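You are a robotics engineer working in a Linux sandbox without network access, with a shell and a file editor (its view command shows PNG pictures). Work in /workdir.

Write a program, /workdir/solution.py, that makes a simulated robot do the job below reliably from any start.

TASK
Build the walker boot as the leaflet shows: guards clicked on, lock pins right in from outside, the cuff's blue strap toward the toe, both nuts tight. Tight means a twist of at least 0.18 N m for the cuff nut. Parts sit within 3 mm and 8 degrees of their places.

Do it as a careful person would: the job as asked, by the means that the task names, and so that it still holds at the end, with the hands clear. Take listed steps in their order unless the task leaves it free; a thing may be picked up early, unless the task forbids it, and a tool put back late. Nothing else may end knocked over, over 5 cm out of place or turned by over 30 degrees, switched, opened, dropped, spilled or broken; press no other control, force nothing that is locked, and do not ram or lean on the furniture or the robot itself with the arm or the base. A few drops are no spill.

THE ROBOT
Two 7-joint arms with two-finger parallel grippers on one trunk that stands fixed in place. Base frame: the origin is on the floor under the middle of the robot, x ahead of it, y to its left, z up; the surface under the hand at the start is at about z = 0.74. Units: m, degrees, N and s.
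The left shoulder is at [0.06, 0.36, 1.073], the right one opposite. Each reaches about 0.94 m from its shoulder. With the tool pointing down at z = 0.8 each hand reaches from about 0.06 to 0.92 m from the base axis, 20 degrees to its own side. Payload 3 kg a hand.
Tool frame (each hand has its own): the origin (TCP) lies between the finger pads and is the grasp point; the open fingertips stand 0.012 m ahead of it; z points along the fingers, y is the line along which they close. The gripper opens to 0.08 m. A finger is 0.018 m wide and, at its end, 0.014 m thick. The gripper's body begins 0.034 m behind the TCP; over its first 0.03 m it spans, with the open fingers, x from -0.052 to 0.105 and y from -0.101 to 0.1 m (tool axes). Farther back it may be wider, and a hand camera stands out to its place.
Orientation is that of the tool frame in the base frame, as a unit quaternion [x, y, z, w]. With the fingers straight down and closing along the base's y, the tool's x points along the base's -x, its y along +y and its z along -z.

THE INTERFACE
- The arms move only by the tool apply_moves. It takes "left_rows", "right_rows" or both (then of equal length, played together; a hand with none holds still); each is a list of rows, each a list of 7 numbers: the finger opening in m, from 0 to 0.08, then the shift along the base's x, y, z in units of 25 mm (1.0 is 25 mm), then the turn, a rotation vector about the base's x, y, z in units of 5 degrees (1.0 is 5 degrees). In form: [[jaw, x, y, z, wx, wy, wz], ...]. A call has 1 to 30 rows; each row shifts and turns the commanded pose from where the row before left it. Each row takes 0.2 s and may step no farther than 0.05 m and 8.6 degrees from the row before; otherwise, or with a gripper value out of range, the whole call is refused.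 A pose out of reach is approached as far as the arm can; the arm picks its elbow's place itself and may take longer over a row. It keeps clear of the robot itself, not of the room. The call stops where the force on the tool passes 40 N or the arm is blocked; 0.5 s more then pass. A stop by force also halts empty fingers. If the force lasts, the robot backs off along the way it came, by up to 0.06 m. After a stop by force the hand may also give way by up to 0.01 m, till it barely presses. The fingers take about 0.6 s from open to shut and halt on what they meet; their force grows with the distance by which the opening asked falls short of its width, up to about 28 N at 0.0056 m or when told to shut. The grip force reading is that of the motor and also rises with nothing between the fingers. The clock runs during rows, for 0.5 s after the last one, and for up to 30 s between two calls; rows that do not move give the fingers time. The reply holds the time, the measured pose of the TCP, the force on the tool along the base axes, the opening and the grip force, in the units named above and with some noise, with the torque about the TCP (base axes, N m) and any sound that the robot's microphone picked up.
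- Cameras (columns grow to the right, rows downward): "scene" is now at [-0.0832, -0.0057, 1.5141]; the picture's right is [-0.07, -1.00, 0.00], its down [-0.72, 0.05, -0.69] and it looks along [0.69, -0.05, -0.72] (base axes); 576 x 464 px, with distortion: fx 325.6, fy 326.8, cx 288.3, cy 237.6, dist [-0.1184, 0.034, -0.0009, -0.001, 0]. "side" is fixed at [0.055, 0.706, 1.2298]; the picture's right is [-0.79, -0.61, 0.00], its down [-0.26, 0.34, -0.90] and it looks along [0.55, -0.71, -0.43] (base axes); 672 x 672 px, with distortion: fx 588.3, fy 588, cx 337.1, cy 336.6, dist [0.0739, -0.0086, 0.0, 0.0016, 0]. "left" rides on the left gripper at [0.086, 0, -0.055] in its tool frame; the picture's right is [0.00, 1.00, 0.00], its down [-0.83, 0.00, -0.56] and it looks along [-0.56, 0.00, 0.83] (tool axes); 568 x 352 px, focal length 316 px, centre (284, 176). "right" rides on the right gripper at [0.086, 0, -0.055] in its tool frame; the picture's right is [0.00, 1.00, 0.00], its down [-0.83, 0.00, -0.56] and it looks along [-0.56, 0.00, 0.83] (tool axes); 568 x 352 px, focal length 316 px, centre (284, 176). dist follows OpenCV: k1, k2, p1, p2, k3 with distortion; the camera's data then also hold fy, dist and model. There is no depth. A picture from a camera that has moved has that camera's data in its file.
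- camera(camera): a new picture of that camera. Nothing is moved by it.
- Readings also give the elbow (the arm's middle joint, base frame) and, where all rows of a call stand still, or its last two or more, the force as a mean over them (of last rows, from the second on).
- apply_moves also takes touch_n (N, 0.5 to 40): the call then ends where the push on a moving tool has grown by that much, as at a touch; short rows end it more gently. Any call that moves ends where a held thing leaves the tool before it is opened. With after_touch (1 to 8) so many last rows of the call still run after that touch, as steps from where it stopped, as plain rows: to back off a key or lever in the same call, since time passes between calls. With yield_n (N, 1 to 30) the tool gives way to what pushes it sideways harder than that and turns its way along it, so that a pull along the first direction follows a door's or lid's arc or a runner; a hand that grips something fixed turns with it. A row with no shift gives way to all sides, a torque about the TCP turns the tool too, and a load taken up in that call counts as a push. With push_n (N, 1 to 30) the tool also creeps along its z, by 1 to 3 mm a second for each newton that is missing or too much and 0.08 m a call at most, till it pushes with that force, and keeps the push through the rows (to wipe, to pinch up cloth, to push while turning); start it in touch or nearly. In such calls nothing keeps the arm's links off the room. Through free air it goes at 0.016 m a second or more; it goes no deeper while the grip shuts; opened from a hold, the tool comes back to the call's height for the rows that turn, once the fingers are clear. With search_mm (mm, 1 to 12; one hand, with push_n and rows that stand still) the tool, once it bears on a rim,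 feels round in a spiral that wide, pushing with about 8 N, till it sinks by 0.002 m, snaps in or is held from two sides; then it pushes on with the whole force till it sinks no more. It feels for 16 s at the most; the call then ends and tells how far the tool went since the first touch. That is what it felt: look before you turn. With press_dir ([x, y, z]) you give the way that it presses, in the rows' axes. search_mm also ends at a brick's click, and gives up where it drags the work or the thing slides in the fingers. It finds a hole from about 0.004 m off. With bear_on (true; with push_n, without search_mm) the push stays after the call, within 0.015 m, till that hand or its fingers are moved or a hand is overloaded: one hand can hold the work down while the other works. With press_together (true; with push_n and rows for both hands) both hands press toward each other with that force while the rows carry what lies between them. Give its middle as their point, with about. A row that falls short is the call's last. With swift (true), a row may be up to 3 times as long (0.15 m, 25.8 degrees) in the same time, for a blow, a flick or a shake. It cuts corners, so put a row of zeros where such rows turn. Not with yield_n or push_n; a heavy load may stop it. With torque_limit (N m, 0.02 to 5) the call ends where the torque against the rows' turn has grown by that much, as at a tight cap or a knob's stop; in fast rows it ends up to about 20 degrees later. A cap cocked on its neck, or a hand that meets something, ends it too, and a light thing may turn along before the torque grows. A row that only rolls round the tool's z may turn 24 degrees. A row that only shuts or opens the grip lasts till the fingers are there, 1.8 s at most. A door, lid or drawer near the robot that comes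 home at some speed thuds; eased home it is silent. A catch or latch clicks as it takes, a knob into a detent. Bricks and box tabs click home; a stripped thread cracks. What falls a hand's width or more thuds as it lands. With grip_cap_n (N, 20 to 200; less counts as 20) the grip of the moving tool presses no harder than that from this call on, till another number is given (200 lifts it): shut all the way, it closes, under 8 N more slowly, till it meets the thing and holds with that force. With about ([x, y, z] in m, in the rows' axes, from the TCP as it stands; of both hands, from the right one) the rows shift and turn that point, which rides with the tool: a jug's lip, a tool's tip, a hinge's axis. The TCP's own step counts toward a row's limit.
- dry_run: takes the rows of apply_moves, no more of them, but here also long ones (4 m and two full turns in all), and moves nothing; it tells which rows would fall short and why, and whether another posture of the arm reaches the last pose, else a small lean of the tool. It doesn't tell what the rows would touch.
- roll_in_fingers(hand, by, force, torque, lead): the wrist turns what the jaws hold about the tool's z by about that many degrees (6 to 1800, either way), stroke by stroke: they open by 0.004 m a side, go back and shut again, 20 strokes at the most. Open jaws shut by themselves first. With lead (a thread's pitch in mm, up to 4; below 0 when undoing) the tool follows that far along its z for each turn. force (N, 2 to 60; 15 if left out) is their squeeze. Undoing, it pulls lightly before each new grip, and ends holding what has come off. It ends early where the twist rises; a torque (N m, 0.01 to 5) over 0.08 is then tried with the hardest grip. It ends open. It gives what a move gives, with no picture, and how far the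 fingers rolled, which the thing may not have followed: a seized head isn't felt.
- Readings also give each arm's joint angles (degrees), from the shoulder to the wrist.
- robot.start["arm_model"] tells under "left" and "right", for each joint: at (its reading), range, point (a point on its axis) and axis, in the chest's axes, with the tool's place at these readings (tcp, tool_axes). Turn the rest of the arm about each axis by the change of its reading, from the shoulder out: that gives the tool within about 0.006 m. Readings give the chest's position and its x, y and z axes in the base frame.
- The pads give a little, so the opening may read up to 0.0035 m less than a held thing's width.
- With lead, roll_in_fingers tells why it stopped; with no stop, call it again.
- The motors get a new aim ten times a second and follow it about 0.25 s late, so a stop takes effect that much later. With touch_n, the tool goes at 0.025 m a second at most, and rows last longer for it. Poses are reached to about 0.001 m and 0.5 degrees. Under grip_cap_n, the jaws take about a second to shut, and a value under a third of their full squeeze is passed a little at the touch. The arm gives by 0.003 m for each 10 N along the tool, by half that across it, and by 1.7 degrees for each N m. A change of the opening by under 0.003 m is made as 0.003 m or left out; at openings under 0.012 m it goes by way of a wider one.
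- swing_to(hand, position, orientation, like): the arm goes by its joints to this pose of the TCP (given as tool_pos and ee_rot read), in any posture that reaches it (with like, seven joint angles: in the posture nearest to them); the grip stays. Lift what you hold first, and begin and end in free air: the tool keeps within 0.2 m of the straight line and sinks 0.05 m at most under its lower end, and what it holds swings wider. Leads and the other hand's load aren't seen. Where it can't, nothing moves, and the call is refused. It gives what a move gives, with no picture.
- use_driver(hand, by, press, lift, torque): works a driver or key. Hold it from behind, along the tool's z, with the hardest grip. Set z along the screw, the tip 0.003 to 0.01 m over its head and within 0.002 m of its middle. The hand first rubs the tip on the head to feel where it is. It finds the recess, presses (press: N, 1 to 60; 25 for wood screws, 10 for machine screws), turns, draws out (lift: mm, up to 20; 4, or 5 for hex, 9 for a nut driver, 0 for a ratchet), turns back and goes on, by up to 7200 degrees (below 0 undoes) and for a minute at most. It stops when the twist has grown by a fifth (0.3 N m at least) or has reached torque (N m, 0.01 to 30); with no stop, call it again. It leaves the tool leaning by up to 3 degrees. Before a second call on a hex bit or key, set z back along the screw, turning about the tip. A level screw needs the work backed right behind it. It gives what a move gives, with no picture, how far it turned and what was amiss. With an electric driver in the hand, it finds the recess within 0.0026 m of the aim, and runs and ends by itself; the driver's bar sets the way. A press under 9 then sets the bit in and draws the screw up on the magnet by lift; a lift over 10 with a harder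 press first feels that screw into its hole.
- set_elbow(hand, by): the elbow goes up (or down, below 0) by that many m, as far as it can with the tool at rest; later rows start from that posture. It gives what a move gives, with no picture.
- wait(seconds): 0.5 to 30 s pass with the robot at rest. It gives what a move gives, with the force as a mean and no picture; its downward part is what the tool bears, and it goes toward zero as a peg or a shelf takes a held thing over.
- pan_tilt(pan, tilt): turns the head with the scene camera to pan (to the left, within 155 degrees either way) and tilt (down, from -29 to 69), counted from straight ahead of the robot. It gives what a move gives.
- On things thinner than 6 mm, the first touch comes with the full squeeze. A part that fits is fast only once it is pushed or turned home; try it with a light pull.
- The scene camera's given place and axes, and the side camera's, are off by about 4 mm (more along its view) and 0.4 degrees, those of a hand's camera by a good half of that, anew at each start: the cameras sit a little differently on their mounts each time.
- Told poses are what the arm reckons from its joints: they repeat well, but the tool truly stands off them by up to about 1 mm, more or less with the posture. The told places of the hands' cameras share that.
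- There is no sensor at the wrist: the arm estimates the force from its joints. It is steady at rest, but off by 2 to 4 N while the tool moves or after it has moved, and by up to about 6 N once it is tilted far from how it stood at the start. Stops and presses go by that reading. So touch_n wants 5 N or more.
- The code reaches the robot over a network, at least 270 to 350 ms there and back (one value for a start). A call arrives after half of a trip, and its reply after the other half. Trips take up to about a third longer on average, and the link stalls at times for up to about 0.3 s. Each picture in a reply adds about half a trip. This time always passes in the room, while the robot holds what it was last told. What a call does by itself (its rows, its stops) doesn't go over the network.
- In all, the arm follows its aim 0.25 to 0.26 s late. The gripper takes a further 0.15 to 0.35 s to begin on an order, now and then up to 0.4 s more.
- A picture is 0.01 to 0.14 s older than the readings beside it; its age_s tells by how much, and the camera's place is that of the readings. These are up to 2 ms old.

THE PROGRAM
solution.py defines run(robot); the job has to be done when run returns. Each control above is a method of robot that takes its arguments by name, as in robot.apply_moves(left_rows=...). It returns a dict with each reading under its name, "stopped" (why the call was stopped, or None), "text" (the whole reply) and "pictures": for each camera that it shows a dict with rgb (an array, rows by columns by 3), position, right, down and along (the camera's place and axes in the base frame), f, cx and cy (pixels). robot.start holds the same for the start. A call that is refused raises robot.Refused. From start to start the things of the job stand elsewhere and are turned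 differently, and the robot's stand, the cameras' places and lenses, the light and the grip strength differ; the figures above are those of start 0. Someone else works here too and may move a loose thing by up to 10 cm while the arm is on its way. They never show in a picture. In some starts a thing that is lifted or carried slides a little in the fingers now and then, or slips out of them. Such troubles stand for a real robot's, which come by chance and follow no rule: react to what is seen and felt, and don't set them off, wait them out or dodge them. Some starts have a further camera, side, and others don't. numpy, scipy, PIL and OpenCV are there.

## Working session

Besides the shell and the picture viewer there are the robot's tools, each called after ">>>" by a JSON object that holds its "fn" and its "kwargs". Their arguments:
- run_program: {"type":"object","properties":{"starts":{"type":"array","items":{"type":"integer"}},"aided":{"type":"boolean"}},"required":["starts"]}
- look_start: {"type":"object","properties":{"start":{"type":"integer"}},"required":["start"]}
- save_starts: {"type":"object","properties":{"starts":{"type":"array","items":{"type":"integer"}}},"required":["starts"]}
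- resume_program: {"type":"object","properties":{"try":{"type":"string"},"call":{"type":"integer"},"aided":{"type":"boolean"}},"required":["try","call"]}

Start 0 reads:
time_s: 0.0
left_tool_pos: [0.4747, 0.2131, 1.0956]
left_ee_rot: [-0.002, 1.0, -0.001, -0.001]
left_force: [0.0, 0.0, 0.0]
left_wrist_torque: [0.0, 0.0, 0.0]
left_grip_width: 0.08
left_finger_force: 0.1
left_joint angles: [10.4, -19.9, 8.3, 135.9, 3.3, 63.9, 17.0]
left_elbow: [0.028, 0.3539, 1.3979]
right_tool_pos: [0.5413, -0.1811, 1.0467]
right_ee_rot: [0.0, 1.0, 0.0, 0.0]
right_force: [0.0, 0.0, 0.0]
right_wrist_torque: [0.0, 0.0, 0.0]
right_grip_width: 0.08
right_finger_force: 0.1
right_joint angles: [15.4, -4.3, 5.0, 127.4, 0.4, 56.9, 20.1]
right_elbow: [0.1142, -0.3382, 1.3939]
chest position: [-0.0001, 0.0001, 1.073]
chest axes: [[1.0, -0.0004, 0.0], [0.0004, 1.0, 0.0], [0.0, 0.0, 1.0]]
head pan, tilt: [-4.1, 46.5]
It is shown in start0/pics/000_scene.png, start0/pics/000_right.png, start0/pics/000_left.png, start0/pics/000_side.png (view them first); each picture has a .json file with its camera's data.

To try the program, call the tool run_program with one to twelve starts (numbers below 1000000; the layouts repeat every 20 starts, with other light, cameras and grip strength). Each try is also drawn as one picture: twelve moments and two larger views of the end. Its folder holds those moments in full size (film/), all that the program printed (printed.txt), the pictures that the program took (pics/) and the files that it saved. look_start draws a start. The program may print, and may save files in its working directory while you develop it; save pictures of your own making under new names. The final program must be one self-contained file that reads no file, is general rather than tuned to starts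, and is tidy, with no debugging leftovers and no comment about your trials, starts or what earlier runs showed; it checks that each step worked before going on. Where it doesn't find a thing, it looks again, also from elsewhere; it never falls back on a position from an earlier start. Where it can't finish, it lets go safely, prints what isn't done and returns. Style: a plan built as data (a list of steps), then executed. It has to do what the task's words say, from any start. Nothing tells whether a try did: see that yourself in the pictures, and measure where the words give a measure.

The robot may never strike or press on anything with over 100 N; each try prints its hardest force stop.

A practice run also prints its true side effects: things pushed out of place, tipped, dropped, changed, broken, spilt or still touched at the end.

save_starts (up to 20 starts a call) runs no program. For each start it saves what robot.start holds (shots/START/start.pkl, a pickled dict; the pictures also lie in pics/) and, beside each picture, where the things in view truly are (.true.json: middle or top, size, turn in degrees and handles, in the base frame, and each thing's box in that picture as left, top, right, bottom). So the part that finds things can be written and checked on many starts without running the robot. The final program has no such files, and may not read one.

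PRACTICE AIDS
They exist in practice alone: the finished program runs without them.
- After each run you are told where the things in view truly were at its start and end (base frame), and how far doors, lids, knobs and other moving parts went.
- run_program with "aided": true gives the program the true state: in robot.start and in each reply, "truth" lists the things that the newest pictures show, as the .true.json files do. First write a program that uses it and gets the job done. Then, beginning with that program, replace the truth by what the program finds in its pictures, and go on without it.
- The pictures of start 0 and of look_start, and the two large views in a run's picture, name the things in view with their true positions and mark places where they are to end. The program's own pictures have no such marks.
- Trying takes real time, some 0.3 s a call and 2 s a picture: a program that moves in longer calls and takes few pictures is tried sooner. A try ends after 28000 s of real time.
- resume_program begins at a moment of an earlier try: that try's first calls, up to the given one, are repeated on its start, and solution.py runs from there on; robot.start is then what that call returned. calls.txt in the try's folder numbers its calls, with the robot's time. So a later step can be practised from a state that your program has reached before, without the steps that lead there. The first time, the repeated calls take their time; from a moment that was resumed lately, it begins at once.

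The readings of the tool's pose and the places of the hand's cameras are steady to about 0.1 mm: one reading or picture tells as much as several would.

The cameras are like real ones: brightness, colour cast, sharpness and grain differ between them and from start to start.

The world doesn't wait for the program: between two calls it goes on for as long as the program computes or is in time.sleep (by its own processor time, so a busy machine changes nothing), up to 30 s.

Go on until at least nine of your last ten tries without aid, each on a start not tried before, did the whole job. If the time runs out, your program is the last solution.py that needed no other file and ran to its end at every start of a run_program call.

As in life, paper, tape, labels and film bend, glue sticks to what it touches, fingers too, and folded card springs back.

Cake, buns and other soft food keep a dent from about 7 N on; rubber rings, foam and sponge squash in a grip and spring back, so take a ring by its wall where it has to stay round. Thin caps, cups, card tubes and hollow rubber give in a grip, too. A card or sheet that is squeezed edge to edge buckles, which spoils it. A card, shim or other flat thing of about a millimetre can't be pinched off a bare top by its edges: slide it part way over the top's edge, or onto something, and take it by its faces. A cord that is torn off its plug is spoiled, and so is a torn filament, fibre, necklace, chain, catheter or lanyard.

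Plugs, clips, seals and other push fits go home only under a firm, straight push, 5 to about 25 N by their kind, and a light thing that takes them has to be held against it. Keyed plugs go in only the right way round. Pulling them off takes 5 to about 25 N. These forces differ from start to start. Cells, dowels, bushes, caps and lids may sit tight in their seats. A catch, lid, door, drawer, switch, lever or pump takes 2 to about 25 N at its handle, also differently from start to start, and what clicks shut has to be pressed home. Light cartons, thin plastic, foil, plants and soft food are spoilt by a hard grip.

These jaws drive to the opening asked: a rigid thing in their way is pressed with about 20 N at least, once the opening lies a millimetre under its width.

```bash
cd /workdir; ls -laR . | head -50; cat start0/pics/*.json
```

```text
.:
total 16
drwxr-xr-x  4 agent agent 4096 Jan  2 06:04 .
drwxr-xr-x 22 root  root  4096 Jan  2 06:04 ..
drwxr-xr-x  2 agent agent 4096 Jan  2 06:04 pics
drwxr-xr-x  3 agent agent 4096 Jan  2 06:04 start0

./pics:
total 8
drwxr-xr-x 2 agent agent 4096 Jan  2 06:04 .
drwxr-xr-x 4 agent agent 4096 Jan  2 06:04 ..

./start0:
total 12
drwxr-xr-x 3 agent agent 4096 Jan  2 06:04 .
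drwxr-xr-x 4 agent agent 4096 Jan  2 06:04 ..
drwxr-xr-x 2 agent agent 4096 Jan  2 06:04 pics

./start0/pics:
total 1684
drwxr-xr-x 2 agent agent   4096 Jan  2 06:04 .
drwxr-xr-x 3 agent agent   4096 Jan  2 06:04 ..
-rw-r--r-- 1 agent agent    193 Jan  1  1970 000_left.json
-rw-r--r-- 1 agent agent 293675 Jan  1  1970 000_left.png
-rw-r--r-- 1 agent agent    196 Jan  1  1970 000_right.json
-rw-r--r-- 1 agent agent 250125 Jan  1  1970 000_right.png
-rw-r--r-- 1 agent agent    277 Jan  1  1970 000_scene.json
-rw-r--r-- 1 agent agent 422024 Jan  1  1970 000_scene.png
-rw-r--r-- 1 agent agent    269 Jan  1  1970 000_side.json
-rw-r--r-- 1 agent agent 723157 Jan  1  1970 000_side.png
{"position": [0.3903, 0.2124, 1.151], "right": [-0.0053, 1.0, -0.0026], "down": [0.828, 0.0058, 0.5607], "along": [0.5607, 0.0008, -0.828], "f": 315.7, "cx": 284.0, "cy": 176.0, "age_s": 0.084}{"position": [0.4559, -0.181, 1.1016], "right": [-0.0015, 1.0, -0.0013], "down": [0.8267, 0.002, 0.5625], "along": [0.5625, -0.0002, -0.8267], "f": 315.7, "cx": 284.0, "cy": 176.0, "age_s": 0.076}{"position": [-0.0832, -0.0057, 1.5141], "right": [-0.072, -0.9974, 0.0], "down": [-0.7232, 0.0522, -0.6887], "along": [0.6869, -0.0496, -0.725], "f": 325.6, "cx": 288.3, "cy": 237.6, "fy": 326.8, "dist": [-0.1184, 0.034, -0.0009, -0.001, 0], "model": "radial", "age_s": 0.071}{"position": [0.055, 0.706, 1.2298], "right": [-0.7915, -0.6112, 0.0], "down": [-0.262, 0.3393, -0.9035], "along": [0.5522, -0.715, -0.4287], "f": 588.3, "cx": 337.1, "cy": 336.6, "fy": 588.0, "dist": [0.0739, -0.0086, 0.0, 0.0016, 0], "model": "radial", "age_s": 0.09}
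```

View /workdir/start0/pics/000_scene.png

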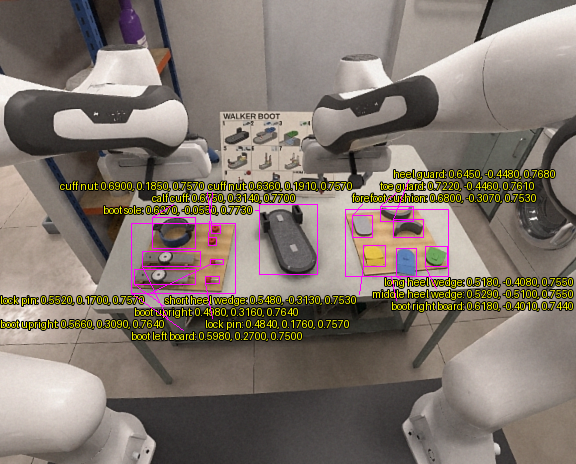

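View /workdir/start0/pics/000_right.png

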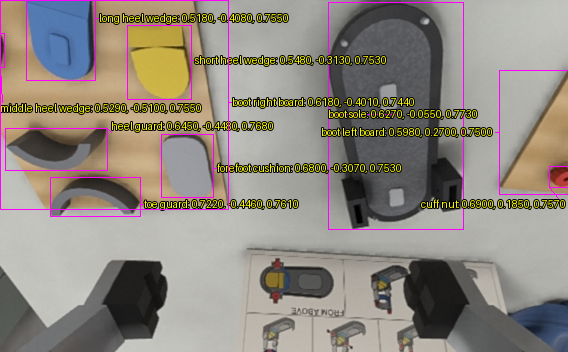

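View /workdir/start0/pics/000_left.png

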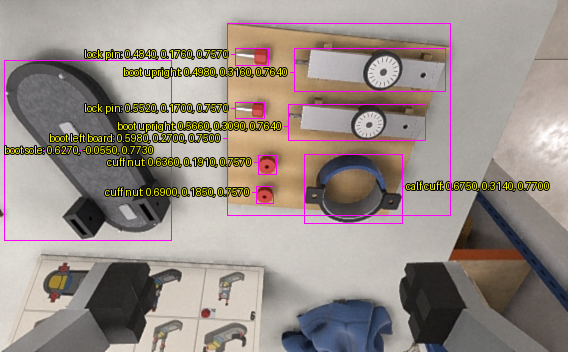

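View /workdir/start0/pics/000_side.png

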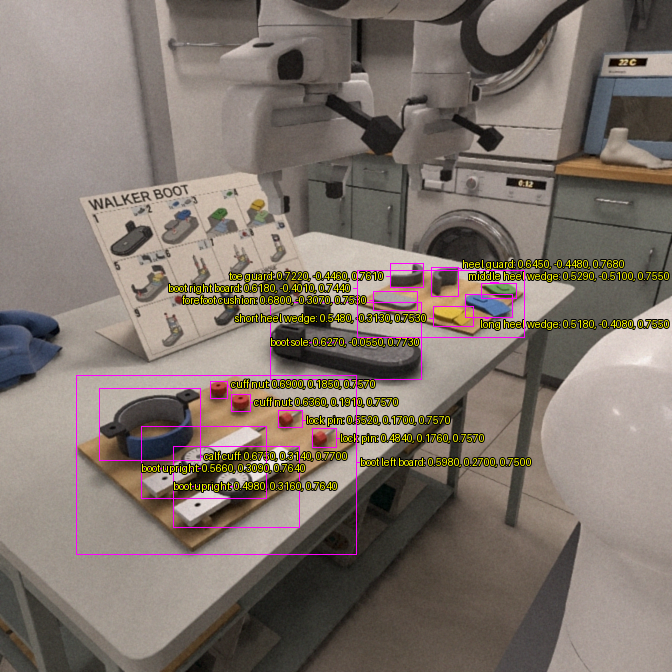

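>>> {"fn": "save_starts", "kwargs": {"starts": [0,1,2,3,4,5,6,7,8,9,10,11,12,13,14,15,16,17,18,19]}}

```text
shots/0: start.pkl, pics/000_scene.true.json, pics/000_right.true.json, pics/000_left.true.json, pics/000_side.true.json
shots/1: start.pkl, pics/000_scene.true.json, pics/000_right.true.json, pics/000_left.true.json, pics/000_side.true.json
shots/2: start.pkl, pics/000_scene.true.json, pics/000_right.true.json, pics/000_left.true.json, pics/000_side.true.json
shots/3: start.pkl, pics/000_scene.true.json, pics/000_right.true.json, pics/000_left.true.json, pics/000_side.true.json
shots/4: start.pkl, pics/000_scene.true.json, pics/000_right.true.json, pics/000_left.true.json, pics/000_side.true.json
shots/5: start.pkl, pics/000_scene.true.json, pics/000_right.true.json, pics/000_left.true.json, pics/000_side.true.json
shots/6: start.pkl, pics/000_scene.true.json, pics/000_right.true.json, pics/000_left.true.json, pics/000_side.true.json
shots/7: start.pkl, pics/000_scene.true.json, pics/000_right.true.json, pics/000_left.true.json, pics/000_side.true.json
shots/8: start.pkl, pics/000_scene.true.json, pics/000_right.true.json, pics/000_left.true.json, pics/000_side.true.json
shots/9: start.pkl, pics/000_scene.true.json, pics/000_right.true.json, pics/000_left.true.json, pics/000_side.true.json
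shots/10: start.pkl, pics/000_scene.true.json, pics/000_right.true.json, pics/000_left.true.json, pics/000_side.true.json
shots/11: start.pkl, pics/000_scene.true.json, pics/000_right.true.json, pics/000_left.true.json, pics/000_side.true.json
shots/12: start.pkl, pics/000_scene.true.json, pics/000_right.true.json, pics/000_left.true.json, pics/000_side.true.json
shots/13: start.pkl, pics/000_scene.true.json, pics/000_right.true.json, pics/000_left.true.json, pics/000_side.true.json
shots/14: start.pkl, pics/000_scene.true.json, pics/000_right.true.json, pics/000_left.true.json, pics/000_side.true.json
shots/15: start.pkl, pics/000_scene.true.json, pics/000_right.true.json, pics/000_left.true.json, pics/000_side.true.json
shots/16: start.pkl, pics/000_scene.true.json, pics/000_right.true.json, pics/000_left.true.json, pics/000_side.true.json
shots/17: start.pkl, pics/000_scene.true.json, pics/000_right.true.json, pics/000_left.true.json, pics/000_side.true.json
shots/18: start.pkl, pics/000_scene.true.json, pics/000_right.true.json, pics/000_left.true.json, pics/000_side.true.json
shots/19: start.pkl, pics/000_scene.true.json, pics/000_right.true.json, pics/000_left.true.json, pics/000_side.true.json
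```

```bash
cd /workdir; nproc; free -g; python3 -V; python3 -c "import cv2,scipy,numpy;print(cv2.__version__,scipy.__version__,numpy.__version__)"; pip list 2>/dev/null | head -60
```

```text
2
               total        used        free      shared  buff/cache   available
Mem:               3           0           3           0           0           3
Swap:              0           0           0
Python 3.13.15
4.12.0 1.16.1 2.3.5
```

```bash
cd /workdir; ls shots/0 shots/0/pics; cat shots/0/pics/000_scene.true.json | python3 -m json.tool | head -150; python3 -c "
import pickle
d=pickle.load(open('shots/0/start.pkl','rb'))
for k,v in d.items():
    if k!='pictures': print(k,':',v)
for k,v in d['pictures'].items(): print(k,{a:(b if a!='rgb' else b.shape) for a,b in v.items()})
"
```

```text
shots/0:
pics
start.pkl

shots/0/pics:
000_left.json
000_left.png
000_left.true.json
000_right.json
000_right.png
000_right.true.json
000_scene.json
000_scene.png
000_scene.true.json
000_side.json
000_side.png
000_side.true.json
{
    "time_s": 0.0,
    "things": [
        {
            "name": "boot sole",
            "centre": [
                0.627,
                -0.055,
                0.773
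            ],
            "size": [
                0.134,
                0.282,
                0.066
            ],
            "yaw": -75.0,
            "tilt": 0,
            "foot_top_z": [
                0.74,
                0.806
            ],
            "box": [
                259,
                204,
                317,
                274
            ]
        },
        {
            "name": "long heel wedge",
            "centre": [
                0.518,
                -0.408,
                0.755
            ],
            "size": [
                0.056,
                0.094,
                0.015
            ],
            "yaw": -106.0,
            "tilt": 0,
            "foot_top_z": [
                0.748,
                0.763
            ],
            "box": [
                396,
                248,
                416,
                276
            ]
        },
        {
            "name": "middle heel wedge",
            "centre": [
                0.529,
                -0.51,
                0.755
            ],
            "size": [
                0.056,
                0.079,
                0.015
            ],
            "yaw": 53.0,
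            "tilt": 0,
            "foot_top_z": [
                0.748,
                0.763
            ],
            "box": [
                425,
                246,
                447,
                266
            ]
        },
        {
            "name": "short heel wedge",
            "centre": [
                0.548,
                -0.313,
                0.753
            ],
            "size": [
                0.056,
                0.074,
                0.011
            ],
            "yaw": -88.0,
            "tilt": 0,
            "foot_top_z": [
                0.748,
                0.759
            ],
            "box": [
                363,
                245,
                385,
                266
            ]
        },
        {
            "name": "forefoot cushion",
            "centre": [
                0.68,
                -0.307,
                0.753
            ],
            "size": [
                0.056,
                0.092,
                0.011
            ],
            "yaw": -88.0,
            "tilt": 0,
            "foot_top_z": [
                0.748,
                0.759
            ],
            "box": [
                352,
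                215,
                372,
                237
            ]
        },
        {
            "name": "calf cuff",
            "centre": [
                0.675,
                0.314,
                0.77
            ],
            "size": [
                0.138,
                0.1,
                0.045
            ],
            "yaw": -96.0,
            "tilt": 0,
            "foot_top_z": [
                0.748,
                0.793
            ],
            "box": [
                152,
                217,
                195,
stopped : None
text : time_s: 0.0
left_tool_pos: [0.4747, 0.2131, 1.0956]
left_ee_rot: [-0.002, 1.0, -0.001, -0.001]
left_force: [0.0, 0.0, 0.0]
left_wrist_torque: [0.0, 0.0, 0.0]
left_grip_width: 0.08
left_finger_force: 0.1
left_joint angles: [10.4, -19.9, 8.3, 135.9, 3.3, 63.9, 17.0]
left_elbow: [0.028, 0.3539, 1.3979]
right_tool_pos: [0.5413, -0.1811, 1.0467]
right_ee_rot: [0.0, 1.0, 0.0, 0.0]
right_force: [0.0, 0.0, 0.0]
right_wrist_torque: [0.0, 0.0, 0.0]
right_grip_width: 0.08
right_finger_force: 0.1
right_joint angles: [15.4, -4.3, 5.0, 127.4, 0.4, 56.9, 20.1]
right_elbow: [0.1142, -0.3382, 1.3939]
chest position: [-0.0001, 0.0001, 1.073]
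chest axes: [[1.0, -0.0004, 0.0], [0.0004, 1.0, 0.0], [0.0, 0.0, 1.0]]
head pan, tilt: [-4.1, 46.5]
time_s : 0.0
left_tool_pos : [0.4747, 0.2131, 1.0956]
left_ee_rot : [-0.002, 1.0, -0.001, -0.001]
left_force : [0.0, 0.0, 0.0]
left_wrist_torque : [0.0, 0.0, 0.0]
left_grip_width : 0.08
left_finger_force : 0.1
left_joint angles : [10.4, -19.9, 8.3, 135.9, 3.3, 63.9, 17.0]
left_elbow : [0.028, 0.3539, 1.3979]
right_tool_pos : [0.5413, -0.1811, 1.0467]
right_ee_rot : [0.0, 1.0, 0.0, 0.0]
right_force : [0.0, 0.0, 0.0]
right_wrist_torque : [0.0, 0.0, 0.0]
right_grip_width : 0.08
right_finger_force : 0.1
right_joint angles : [15.4, -4.3, 5.0, 127.4, 0.4, 56.9, 20.1]
right_elbow : [0.1142, -0.3382, 1.3939]
chest position : [-0.0001, 0.0001, 1.073]
chest axes : [[1.0, -0.0004, 0.0], [0.0004, 1.0, 0.0], [0.0, 0.0, 1.0]]
head pan, tilt : [-4.1, 46.5]
arm_model : {'left': {'at': [10.39, -19.89, 8.35, 135.88, 3.33, 63.92, 17.01], 'range': [[-164.0, 164.0], [-99.0, 99.0], [-164.0, 164.0], [6.0, 174.0], [-164.0, 164.0], [-33.0, 179.0], [-209.0, 119.0]], 'point': [[0.06, 0.36, 0.0], [0.06, 0.36, 0.0], [-0.0457, 0.3794, 0.2972], [0.0276, 0.3538, 0.3249], [0.3909, 0.239, 0.2296], [0.3909, 0.239, 0.2296], [0.475, 0.2133, 0.1225]], 'axis': [[0.0, 0.0, -1.0], [0.1803, 0.9836, 0.0], [0.3346, -0.0613, -0.9404], [0.3127, 0.9486, 0.0494], [-0.8591, 0.2602, 0.4408], [0.2886, 0.9575, -0.0028], [0.002, 0.0023, 1.0]], 'slides': [False, False, False, False, False, False, False], 'tcp': [0.4748, 0.2131, 0.0225], 'tool_axes': [[-1.0, -0.0042, 0.002], [-0.0042, 1.0, -0.0023], [-0.002, -0.0023, -1.0]]}, 'right': {'at': [15.37, -4.3, 4.98, 127.39, 0.39, 56.89, 20.11], 'range': [[-164.0, 164.0], [-99.0, 99.0], [-164.0, 164.0], [6.0, 174.0], [-164.0, 164.0], [-33.0, 179.0], [-209.0, 119.0]], 'point': [[0.06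, -0.36, 0.0], [0.06, -0.36, 0.0], [0.0371, -0.3663, 0.3151], [0.1143, -0.3377, 0.3213], [0.4584, -0.2111, 0.1806], [0.4584, -0.2111, 0.1806], [0.5411, -0.1809, 0.0736]], 'axis': [[0.0, 0.0, 1.0], [-0.2651, 0.9642, 0.0], [-0.0724, -0.0199, 0.9972], [-0.3475, 0.9377, -0.0065], [0.7867, 0.2878, -0.5462], [-0.3441, 0.9389, -0.0009], [0.0003, -0.0008, -1.0]], 'slides': [False, False, False, False, False, False, False], 'tcp': [0.5411, -0.181, -0.0264], 'tool_axes': [[-1.0, -0.0002, -0.0003], [-0.0002, 1.0, -0.0008], [0.0003, -0.0008, -1.0]]}}
scene {'position': array([-0.0832, -0.0057,  1.5141]), 'right': array([-0.072 , -0.9974,  0.    ]), 'down': array([-0.7232,  0.0522, -0.6887]), 'along': array([ 0.6869, -0.0496, -0.725 ]), 'f': 325.6, 'cx': 288.3, 'cy': 237.6, 'fy': 326.8, 'dist': array([-0.1184,  0.034 , -0.0009, -0.001 ,  0.    ]), 'model': 'radial', 'age_s': 0.071, 'rgb': (464, 576, 3)}
right {'position': array([ 0.4559, -0.181 ,  1.1016]), 'right': array([-0.0015,  1.    , -0.0013]), 'down': array([0.8267, 0.002 , 0.5625]), 'along': array([ 5.625e-01, -2.000e-04, -8.267e-01]), 'f': 315.7, 'cx': 284.0, 'cy': 176.0, 'age_s': 0.076, 'rgb': (352, 568, 3)}
left {'position': array([0.3903, 0.2124, 1.151 ]), 'right': array([-0.0053,  1.    , -0.0026]), 'down': array([0.828 , 0.0058, 0.5607]), 'along': array([ 5.607e-01,  8.000e-04, -8.280e-01]), 'f': 315.7, 'cx': 284.0, 'cy': 176.0, 'age_s': 0.084, 'rgb': (352, 568, 3)}
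side {'position': array([0.055 , 0.706 , 1.2298]), 'right': array([-0.7915, -0.6112,  0.    ]), 'down': array([-0.262 ,  0.3393, -0.9035]), 'along': array([ 0.5522, -0.715 , -0.4287]), 'f': 588.3, 'cx': 337.1, 'cy': 336.6, 'fy': 588.0, 'dist': array([ 0.0739, -0.0086,  0.    ,  0.0016,  0.    ]), 'model': 'radial', 'age_s': 0.09, 'rgb': (672, 672, 3)}
```

```bash
cd /workdir; cat > tr.py <<'E'
import json,sys,glob
for s in map(int,sys.argv[1:]):
    T={}
    seen=[]
    for c in ['scene','left','right','side']:
        try: d=json.load(open(f'shots/{s}/pics/000_{c}.true.json'))
        except Exception as e: continue
        for t in d['things']:
            k=(t['name'],tuple(t['centre']) if 'centre' in t else None)
            T[k]=t
        ex={k:v for k,v in d.items() if k not in('things','time_s')}
        if ex: print(c,ex)
    print('--',s)
    for k,t in sorted(T.items(),key=lambda x:x[0][0]):
        print('  ',{a:b for a,b in t.items() if a!='box'})
E
python3 tr.py 0 1 2
```

```text
-- 0
   {'name': 'boot left board', 'centre': [0.598, 0.27, 0.75], 'size': [0.268, 0.27, 0.02], 'yaw': -96.0, 'tilt': 0, 'foot_top_z': [0.74, 0.76]}
   {'name': 'boot right board', 'centre': [0.618, -0.401, 0.744], 'size': [0.268, 0.27, 0.008], 'yaw': -88.0, 'tilt': 0, 'foot_top_z': [0.74, 0.748]}
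   {'name': 'boot sole', 'centre': [0.627, -0.055, 0.773], 'size': [0.134, 0.282, 0.066], 'yaw': -75.0, 'tilt': 0, 'foot_top_z': [0.74, 0.806]}
   {'name': 'boot upright', 'centre': [0.498, 0.316, 0.764], 'size': [0.016, 0.046, 0.178], 'yaw': -33.0, 'tilt': 90, 'foot_top_z': [0.756, 0.772]}
   {'name': 'boot upright', 'centre': [0.566, 0.309, 0.764], 'size': [0.016, 0.046, 0.178], 'yaw': -33.0, 'tilt': 90, 'foot_top_z': [0.756, 0.772]}
   {'name': 'calf cuff', 'centre': [0.675, 0.314, 0.77], 'size': [0.138, 0.1, 0.045], 'yaw': -96.0, 'tilt': 0, 'foot_top_z': [0.748, 0.793]}
   {'name': 'cuff nut', 'centre': [0.636, 0.191, 0.757], 'size': [0.026, 0.026, 0.019], 'yaw': 174.0, 'tilt': 0, 'foot_top_z': [0.748, 0.767]}
   {'name': 'cuff nut', 'centre': [0.69, 0.185, 0.757], 'size': [0.026, 0.026, 0.019], 'yaw': 174.0, 'tilt': 0, 'foot_top_z': [0.748, 0.767]}
   {'name': 'forefoot cushion', 'centre': [0.68, -0.307, 0.753], 'size': [0.056, 0.092, 0.011], 'yaw': -88.0, 'tilt': 0, 'foot_top_z': [0.748, 0.759]}
   {'name': 'heel guard', 'centre': [0.645, -0.448, 0.768], 'size': [0.097, 0.034, 0.04], 'yaw': -88.0, 'tilt': 0, 'foot_top_z': [0.748, 0.788]}
   {'name': 'lock pin', 'centre': [0.484, 0.176, 0.757], 'size': [0.038, 0.018, 0.018], 'yaw': -96.0, 'tilt': 0, 'foot_top_z': [0.748, 0.766]}
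   {'name': 'lock pin', 'centre': [0.552, 0.17, 0.757], 'size': [0.038, 0.018, 0.018], 'yaw': -96.0, 'tilt': 0, 'foot_top_z': [0.748, 0.766]}
   {'name': 'long heel wedge', 'centre': [0.518, -0.408, 0.755], 'size': [0.056, 0.094, 0.015], 'yaw': -106.0, 'tilt': 0, 'foot_top_z': [0.748, 0.763]}
   {'name': 'middle heel wedge', 'centre': [0.529, -0.51, 0.755], 'size': [0.056, 0.079, 0.015], 'yaw': 53.0, 'tilt': 0, 'foot_top_z': [0.748, 0.763]}
   {'name': 'short heel wedge', 'centre': [0.548, -0.313, 0.753], 'size': [0.056, 0.074, 0.011], 'yaw': -88.0, 'tilt': 0, 'foot_top_z': [0.748, 0.759]}
   {'name': 'toe guard', 'centre': [0.722, -0.446, 0.761], 'size': [0.113, 0.046, 0.026], 'yaw': -88.0, 'tilt': 0, 'foot_top_z': [0.748, 0.774]}
-- 1
   {'name': 'boot left board', 'centre': [0.568, 0.242, 0.75], 'size': [0.268, 0.27, 0.02], 'yaw': -93.0, 'tilt': 0, 'foot_top_z': [0.74, 0.76]}
   {'name': 'boot right board', 'centre': [0.553, -0.385, 0.744], 'size': [0.268, 0.27, 0.008], 'yaw': -89.0, 'tilt': 0, 'foot_top_z': [0.74, 0.748]}
   {'name': 'boot sole', 'centre': [0.588, -0.089, 0.773], 'size': [0.134, 0.282, 0.066], 'yaw': -98.0, 'tilt': 0, 'foot_top_z': [0.74, 0.806]}
   {'name': 'boot upright', 'centre': [0.466, 0.283, 0.764], 'size': [0.016, 0.046, 0.178], 'yaw': -29.0, 'tilt': 90, 'foot_top_z': [0.756, 0.772]}
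   {'name': 'boot upright', 'centre': [0.534, 0.28, 0.764], 'size': [0.016, 0.046, 0.178], 'yaw': -29.0, 'tilt': 90, 'foot_top_z': [0.756, 0.772]}
   {'name': 'calf cuff', 'centre': [0.735, 0.303, 0.768], 'size': [0.138, 0.1, 0.045], 'yaw': -173.0, 'tilt': 6, 'foot_top_z': [0.737, 0.798]}
   {'name': 'cuff nut', 'centre': [0.609, 0.164, 0.757], 'size': [0.026, 0.026, 0.019], 'yaw': 177.0, 'tilt': 0, 'foot_top_z': [0.748, 0.767]}
   {'name': 'cuff nut', 'centre': [0.664, 0.162, 0.757], 'size': [0.026, 0.026, 0.019], 'yaw': 177.0, 'tilt': 0, 'foot_top_z': [0.748, 0.767]}
   {'name': 'forefoot cushion', 'centre': [0.617, -0.292, 0.753], 'size': [0.056, 0.092, 0.011], 'yaw': -89.0, 'tilt': 0, 'foot_top_z': [0.748, 0.759]}
   {'name': 'heel guard', 'centre': [0.58, -0.433, 0.768], 'size': [0.097, 0.034, 0.04], 'yaw': -89.0, 'tilt': 0, 'foot_top_z': [0.748, 0.788]}
   {'name': 'lock pin', 'centre': [0.459, 0.143, 0.757], 'size': [0.038, 0.018, 0.018], 'yaw': -93.0, 'tilt': 0, 'foot_top_z': [0.748, 0.766]}
   {'name': 'lock pin', 'centre': [0.526, 0.14, 0.757], 'size': [0.038, 0.018, 0.018], 'yaw': -93.0, 'tilt': 0, 'foot_top_z': [0.748, 0.766]}
   {'name': 'long heel wedge', 'centre': [0.476, -0.386, 0.755], 'size': [0.056, 0.094, 0.015], 'yaw': -89.0, 'tilt': 0, 'foot_top_z': [0.748, 0.763]}
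   {'name': 'middle heel wedge', 'centre': [0.449, -0.499, 0.755], 'size': [0.056, 0.079, 0.015], 'yaw': -169.0, 'tilt': 0, 'foot_top_z': [0.748, 0.763]}
   {'name': 'short heel wedge', 'centre': [0.485, -0.296, 0.753], 'size': [0.056, 0.074, 0.011], 'yaw': -89.0, 'tilt': 0, 'foot_top_z': [0.748, 0.759]}
   {'name': 'toe guard', 'centre': [0.672, -0.406, 0.761], 'size': [0.113, 0.046, 0.026], 'yaw': 149.0, 'tilt': 0, 'foot_top_z': [0.748, 0.774]}
-- 2
   {'name': 'boot left board', 'centre': [0.44, 0.372, 0.75], 'size': [0.268, 0.27, 0.02], 'yaw': -91.0, 'tilt': 0, 'foot_top_z': [0.74, 0.76]}
   {'name': 'boot right board', 'centre': [0.478, -0.29, 0.744], 'size': [0.268, 0.27, 0.008], 'yaw': -95.0, 'tilt': 0, 'foot_top_z': [0.74, 0.748]}
   {'name': 'boot sole', 'centre': [0.475, 0.054, 0.773], 'size': [0.134, 0.282, 0.066], 'yaw': -110.0, 'tilt': 0, 'foot_top_z': [0.74, 0.806]}
   {'name': 'boot upright', 'centre': [0.337, 0.41, 0.764], 'size': [0.016, 0.046, 0.178], 'yaw': -34.0, 'tilt': 90, 'foot_top_z': [0.756, 0.772]}
   {'name': 'boot upright', 'centre': [0.405, 0.409, 0.764], 'size': [0.016, 0.046, 0.178], 'yaw': -34.0, 'tilt': 90, 'foot_top_z': [0.756, 0.772]}
   {'name': 'calf cuff', 'centre': [0.532, 0.449, 0.77], 'size': [0.138, 0.1, 0.045], 'yaw': -11.0, 'tilt': 0, 'foot_top_z': [0.748, 0.793]}
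   {'name': 'cuff nut', 'centre': [0.484, 0.296, 0.757], 'size': [0.026, 0.026, 0.019], 'yaw': 179.0, 'tilt': 0, 'foot_top_z': [0.748, 0.767]}
   {'name': 'cuff nut', 'centre': [0.539, 0.295, 0.757], 'size': [0.026, 0.026, 0.019], 'yaw': 179.0, 'tilt': 0, 'foot_top_z': [0.748, 0.767]}
   {'name': 'forefoot cushion', 'centre': [0.55, -0.204, 0.753], 'size': [0.056, 0.092, 0.011], 'yaw': -95.0, 'tilt': 0, 'foot_top_z': [0.748, 0.759]}
   {'name': 'heel guard', 'centre': [0.499, -0.34, 0.768], 'size': [0.097, 0.034, 0.04], 'yaw': -95.0, 'tilt': 0, 'foot_top_z': [0.748, 0.788]}
   {'name': 'lock pin', 'centre': [0.335, 0.27, 0.757], 'size': [0.038, 0.018, 0.018], 'yaw': -91.0, 'tilt': 0, 'foot_top_z': [0.748, 0.766]}
   {'name': 'lock pin', 'centre': [0.403, 0.269, 0.757], 'size': [0.038, 0.018, 0.018], 'yaw': -91.0, 'tilt': 0, 'foot_top_z': [0.748, 0.766]}
   {'name': 'long heel wedge', 'centre': [0.401, -0.283, 0.755], 'size': [0.056, 0.094, 0.015], 'yaw': -95.0, 'tilt': 0, 'foot_top_z': [0.748, 0.763]}
   {'name': 'middle heel wedge', 'centre': [0.358, -0.396, 0.755], 'size': [0.056, 0.079, 0.015], 'yaw': 118.0, 'tilt': 0, 'foot_top_z': [0.748, 0.763]}
   {'name': 'short heel wedge', 'centre': [0.418, -0.195, 0.753], 'size': [0.056, 0.074, 0.011], 'yaw': -95.0, 'tilt': 0, 'foot_top_z': [0.748, 0.759]}
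   {'name': 'toe guard', 'centre': [0.576, -0.346, 0.761], 'size': [0.113, 0.046, 0.026], 'yaw': -95.0, 'tilt': 0, 'foot_top_z': [0.748, 0.774]}
```

```bash
cd /workdir; cat > mont.py <<'E'
import cv2,numpy as np,sys
def mont(ims,cols,scale=1):
    ims=[cv2.resize(i,None,fx=scale,fy=scale,interpolation=cv2.INTER_CUBIC if scale>1 else cv2.INTER_AREA) if scale!=1 else i for i in ims]
    h=max(i.shape[0] for i in ims);w=max(i.shape[1] for i in ims)
    rows=(len(ims)+cols-1)//cols
    M=np.zeros((rows*h,cols*w,3),np.uint8)
    for k,i in enumerate(ims):
        if i.ndim==2:i=cv2.cvtColor(i,cv2.COLOR_GRAY2BGR)
        M[k//cols*h:k//cols*h+i.shape[0],k%cols*w:k%cols*w+i.shape[1]]=i
    return M
if __name__=='__main__':
    out,cols,scale=sys.argv[1],int(sys.argv[2]),float(sys.argv[3])
    cv2.imwrite(out,mont([cv2.imread(f) for f in sys.argv[4:]],cols,scale))
E
mkdir -p v; python3 mont.py v/a.png 3 1 shots/{1,2,3,4,5,6,7,8,9}/pics/000_scene.png
```

```text
(no output)
```

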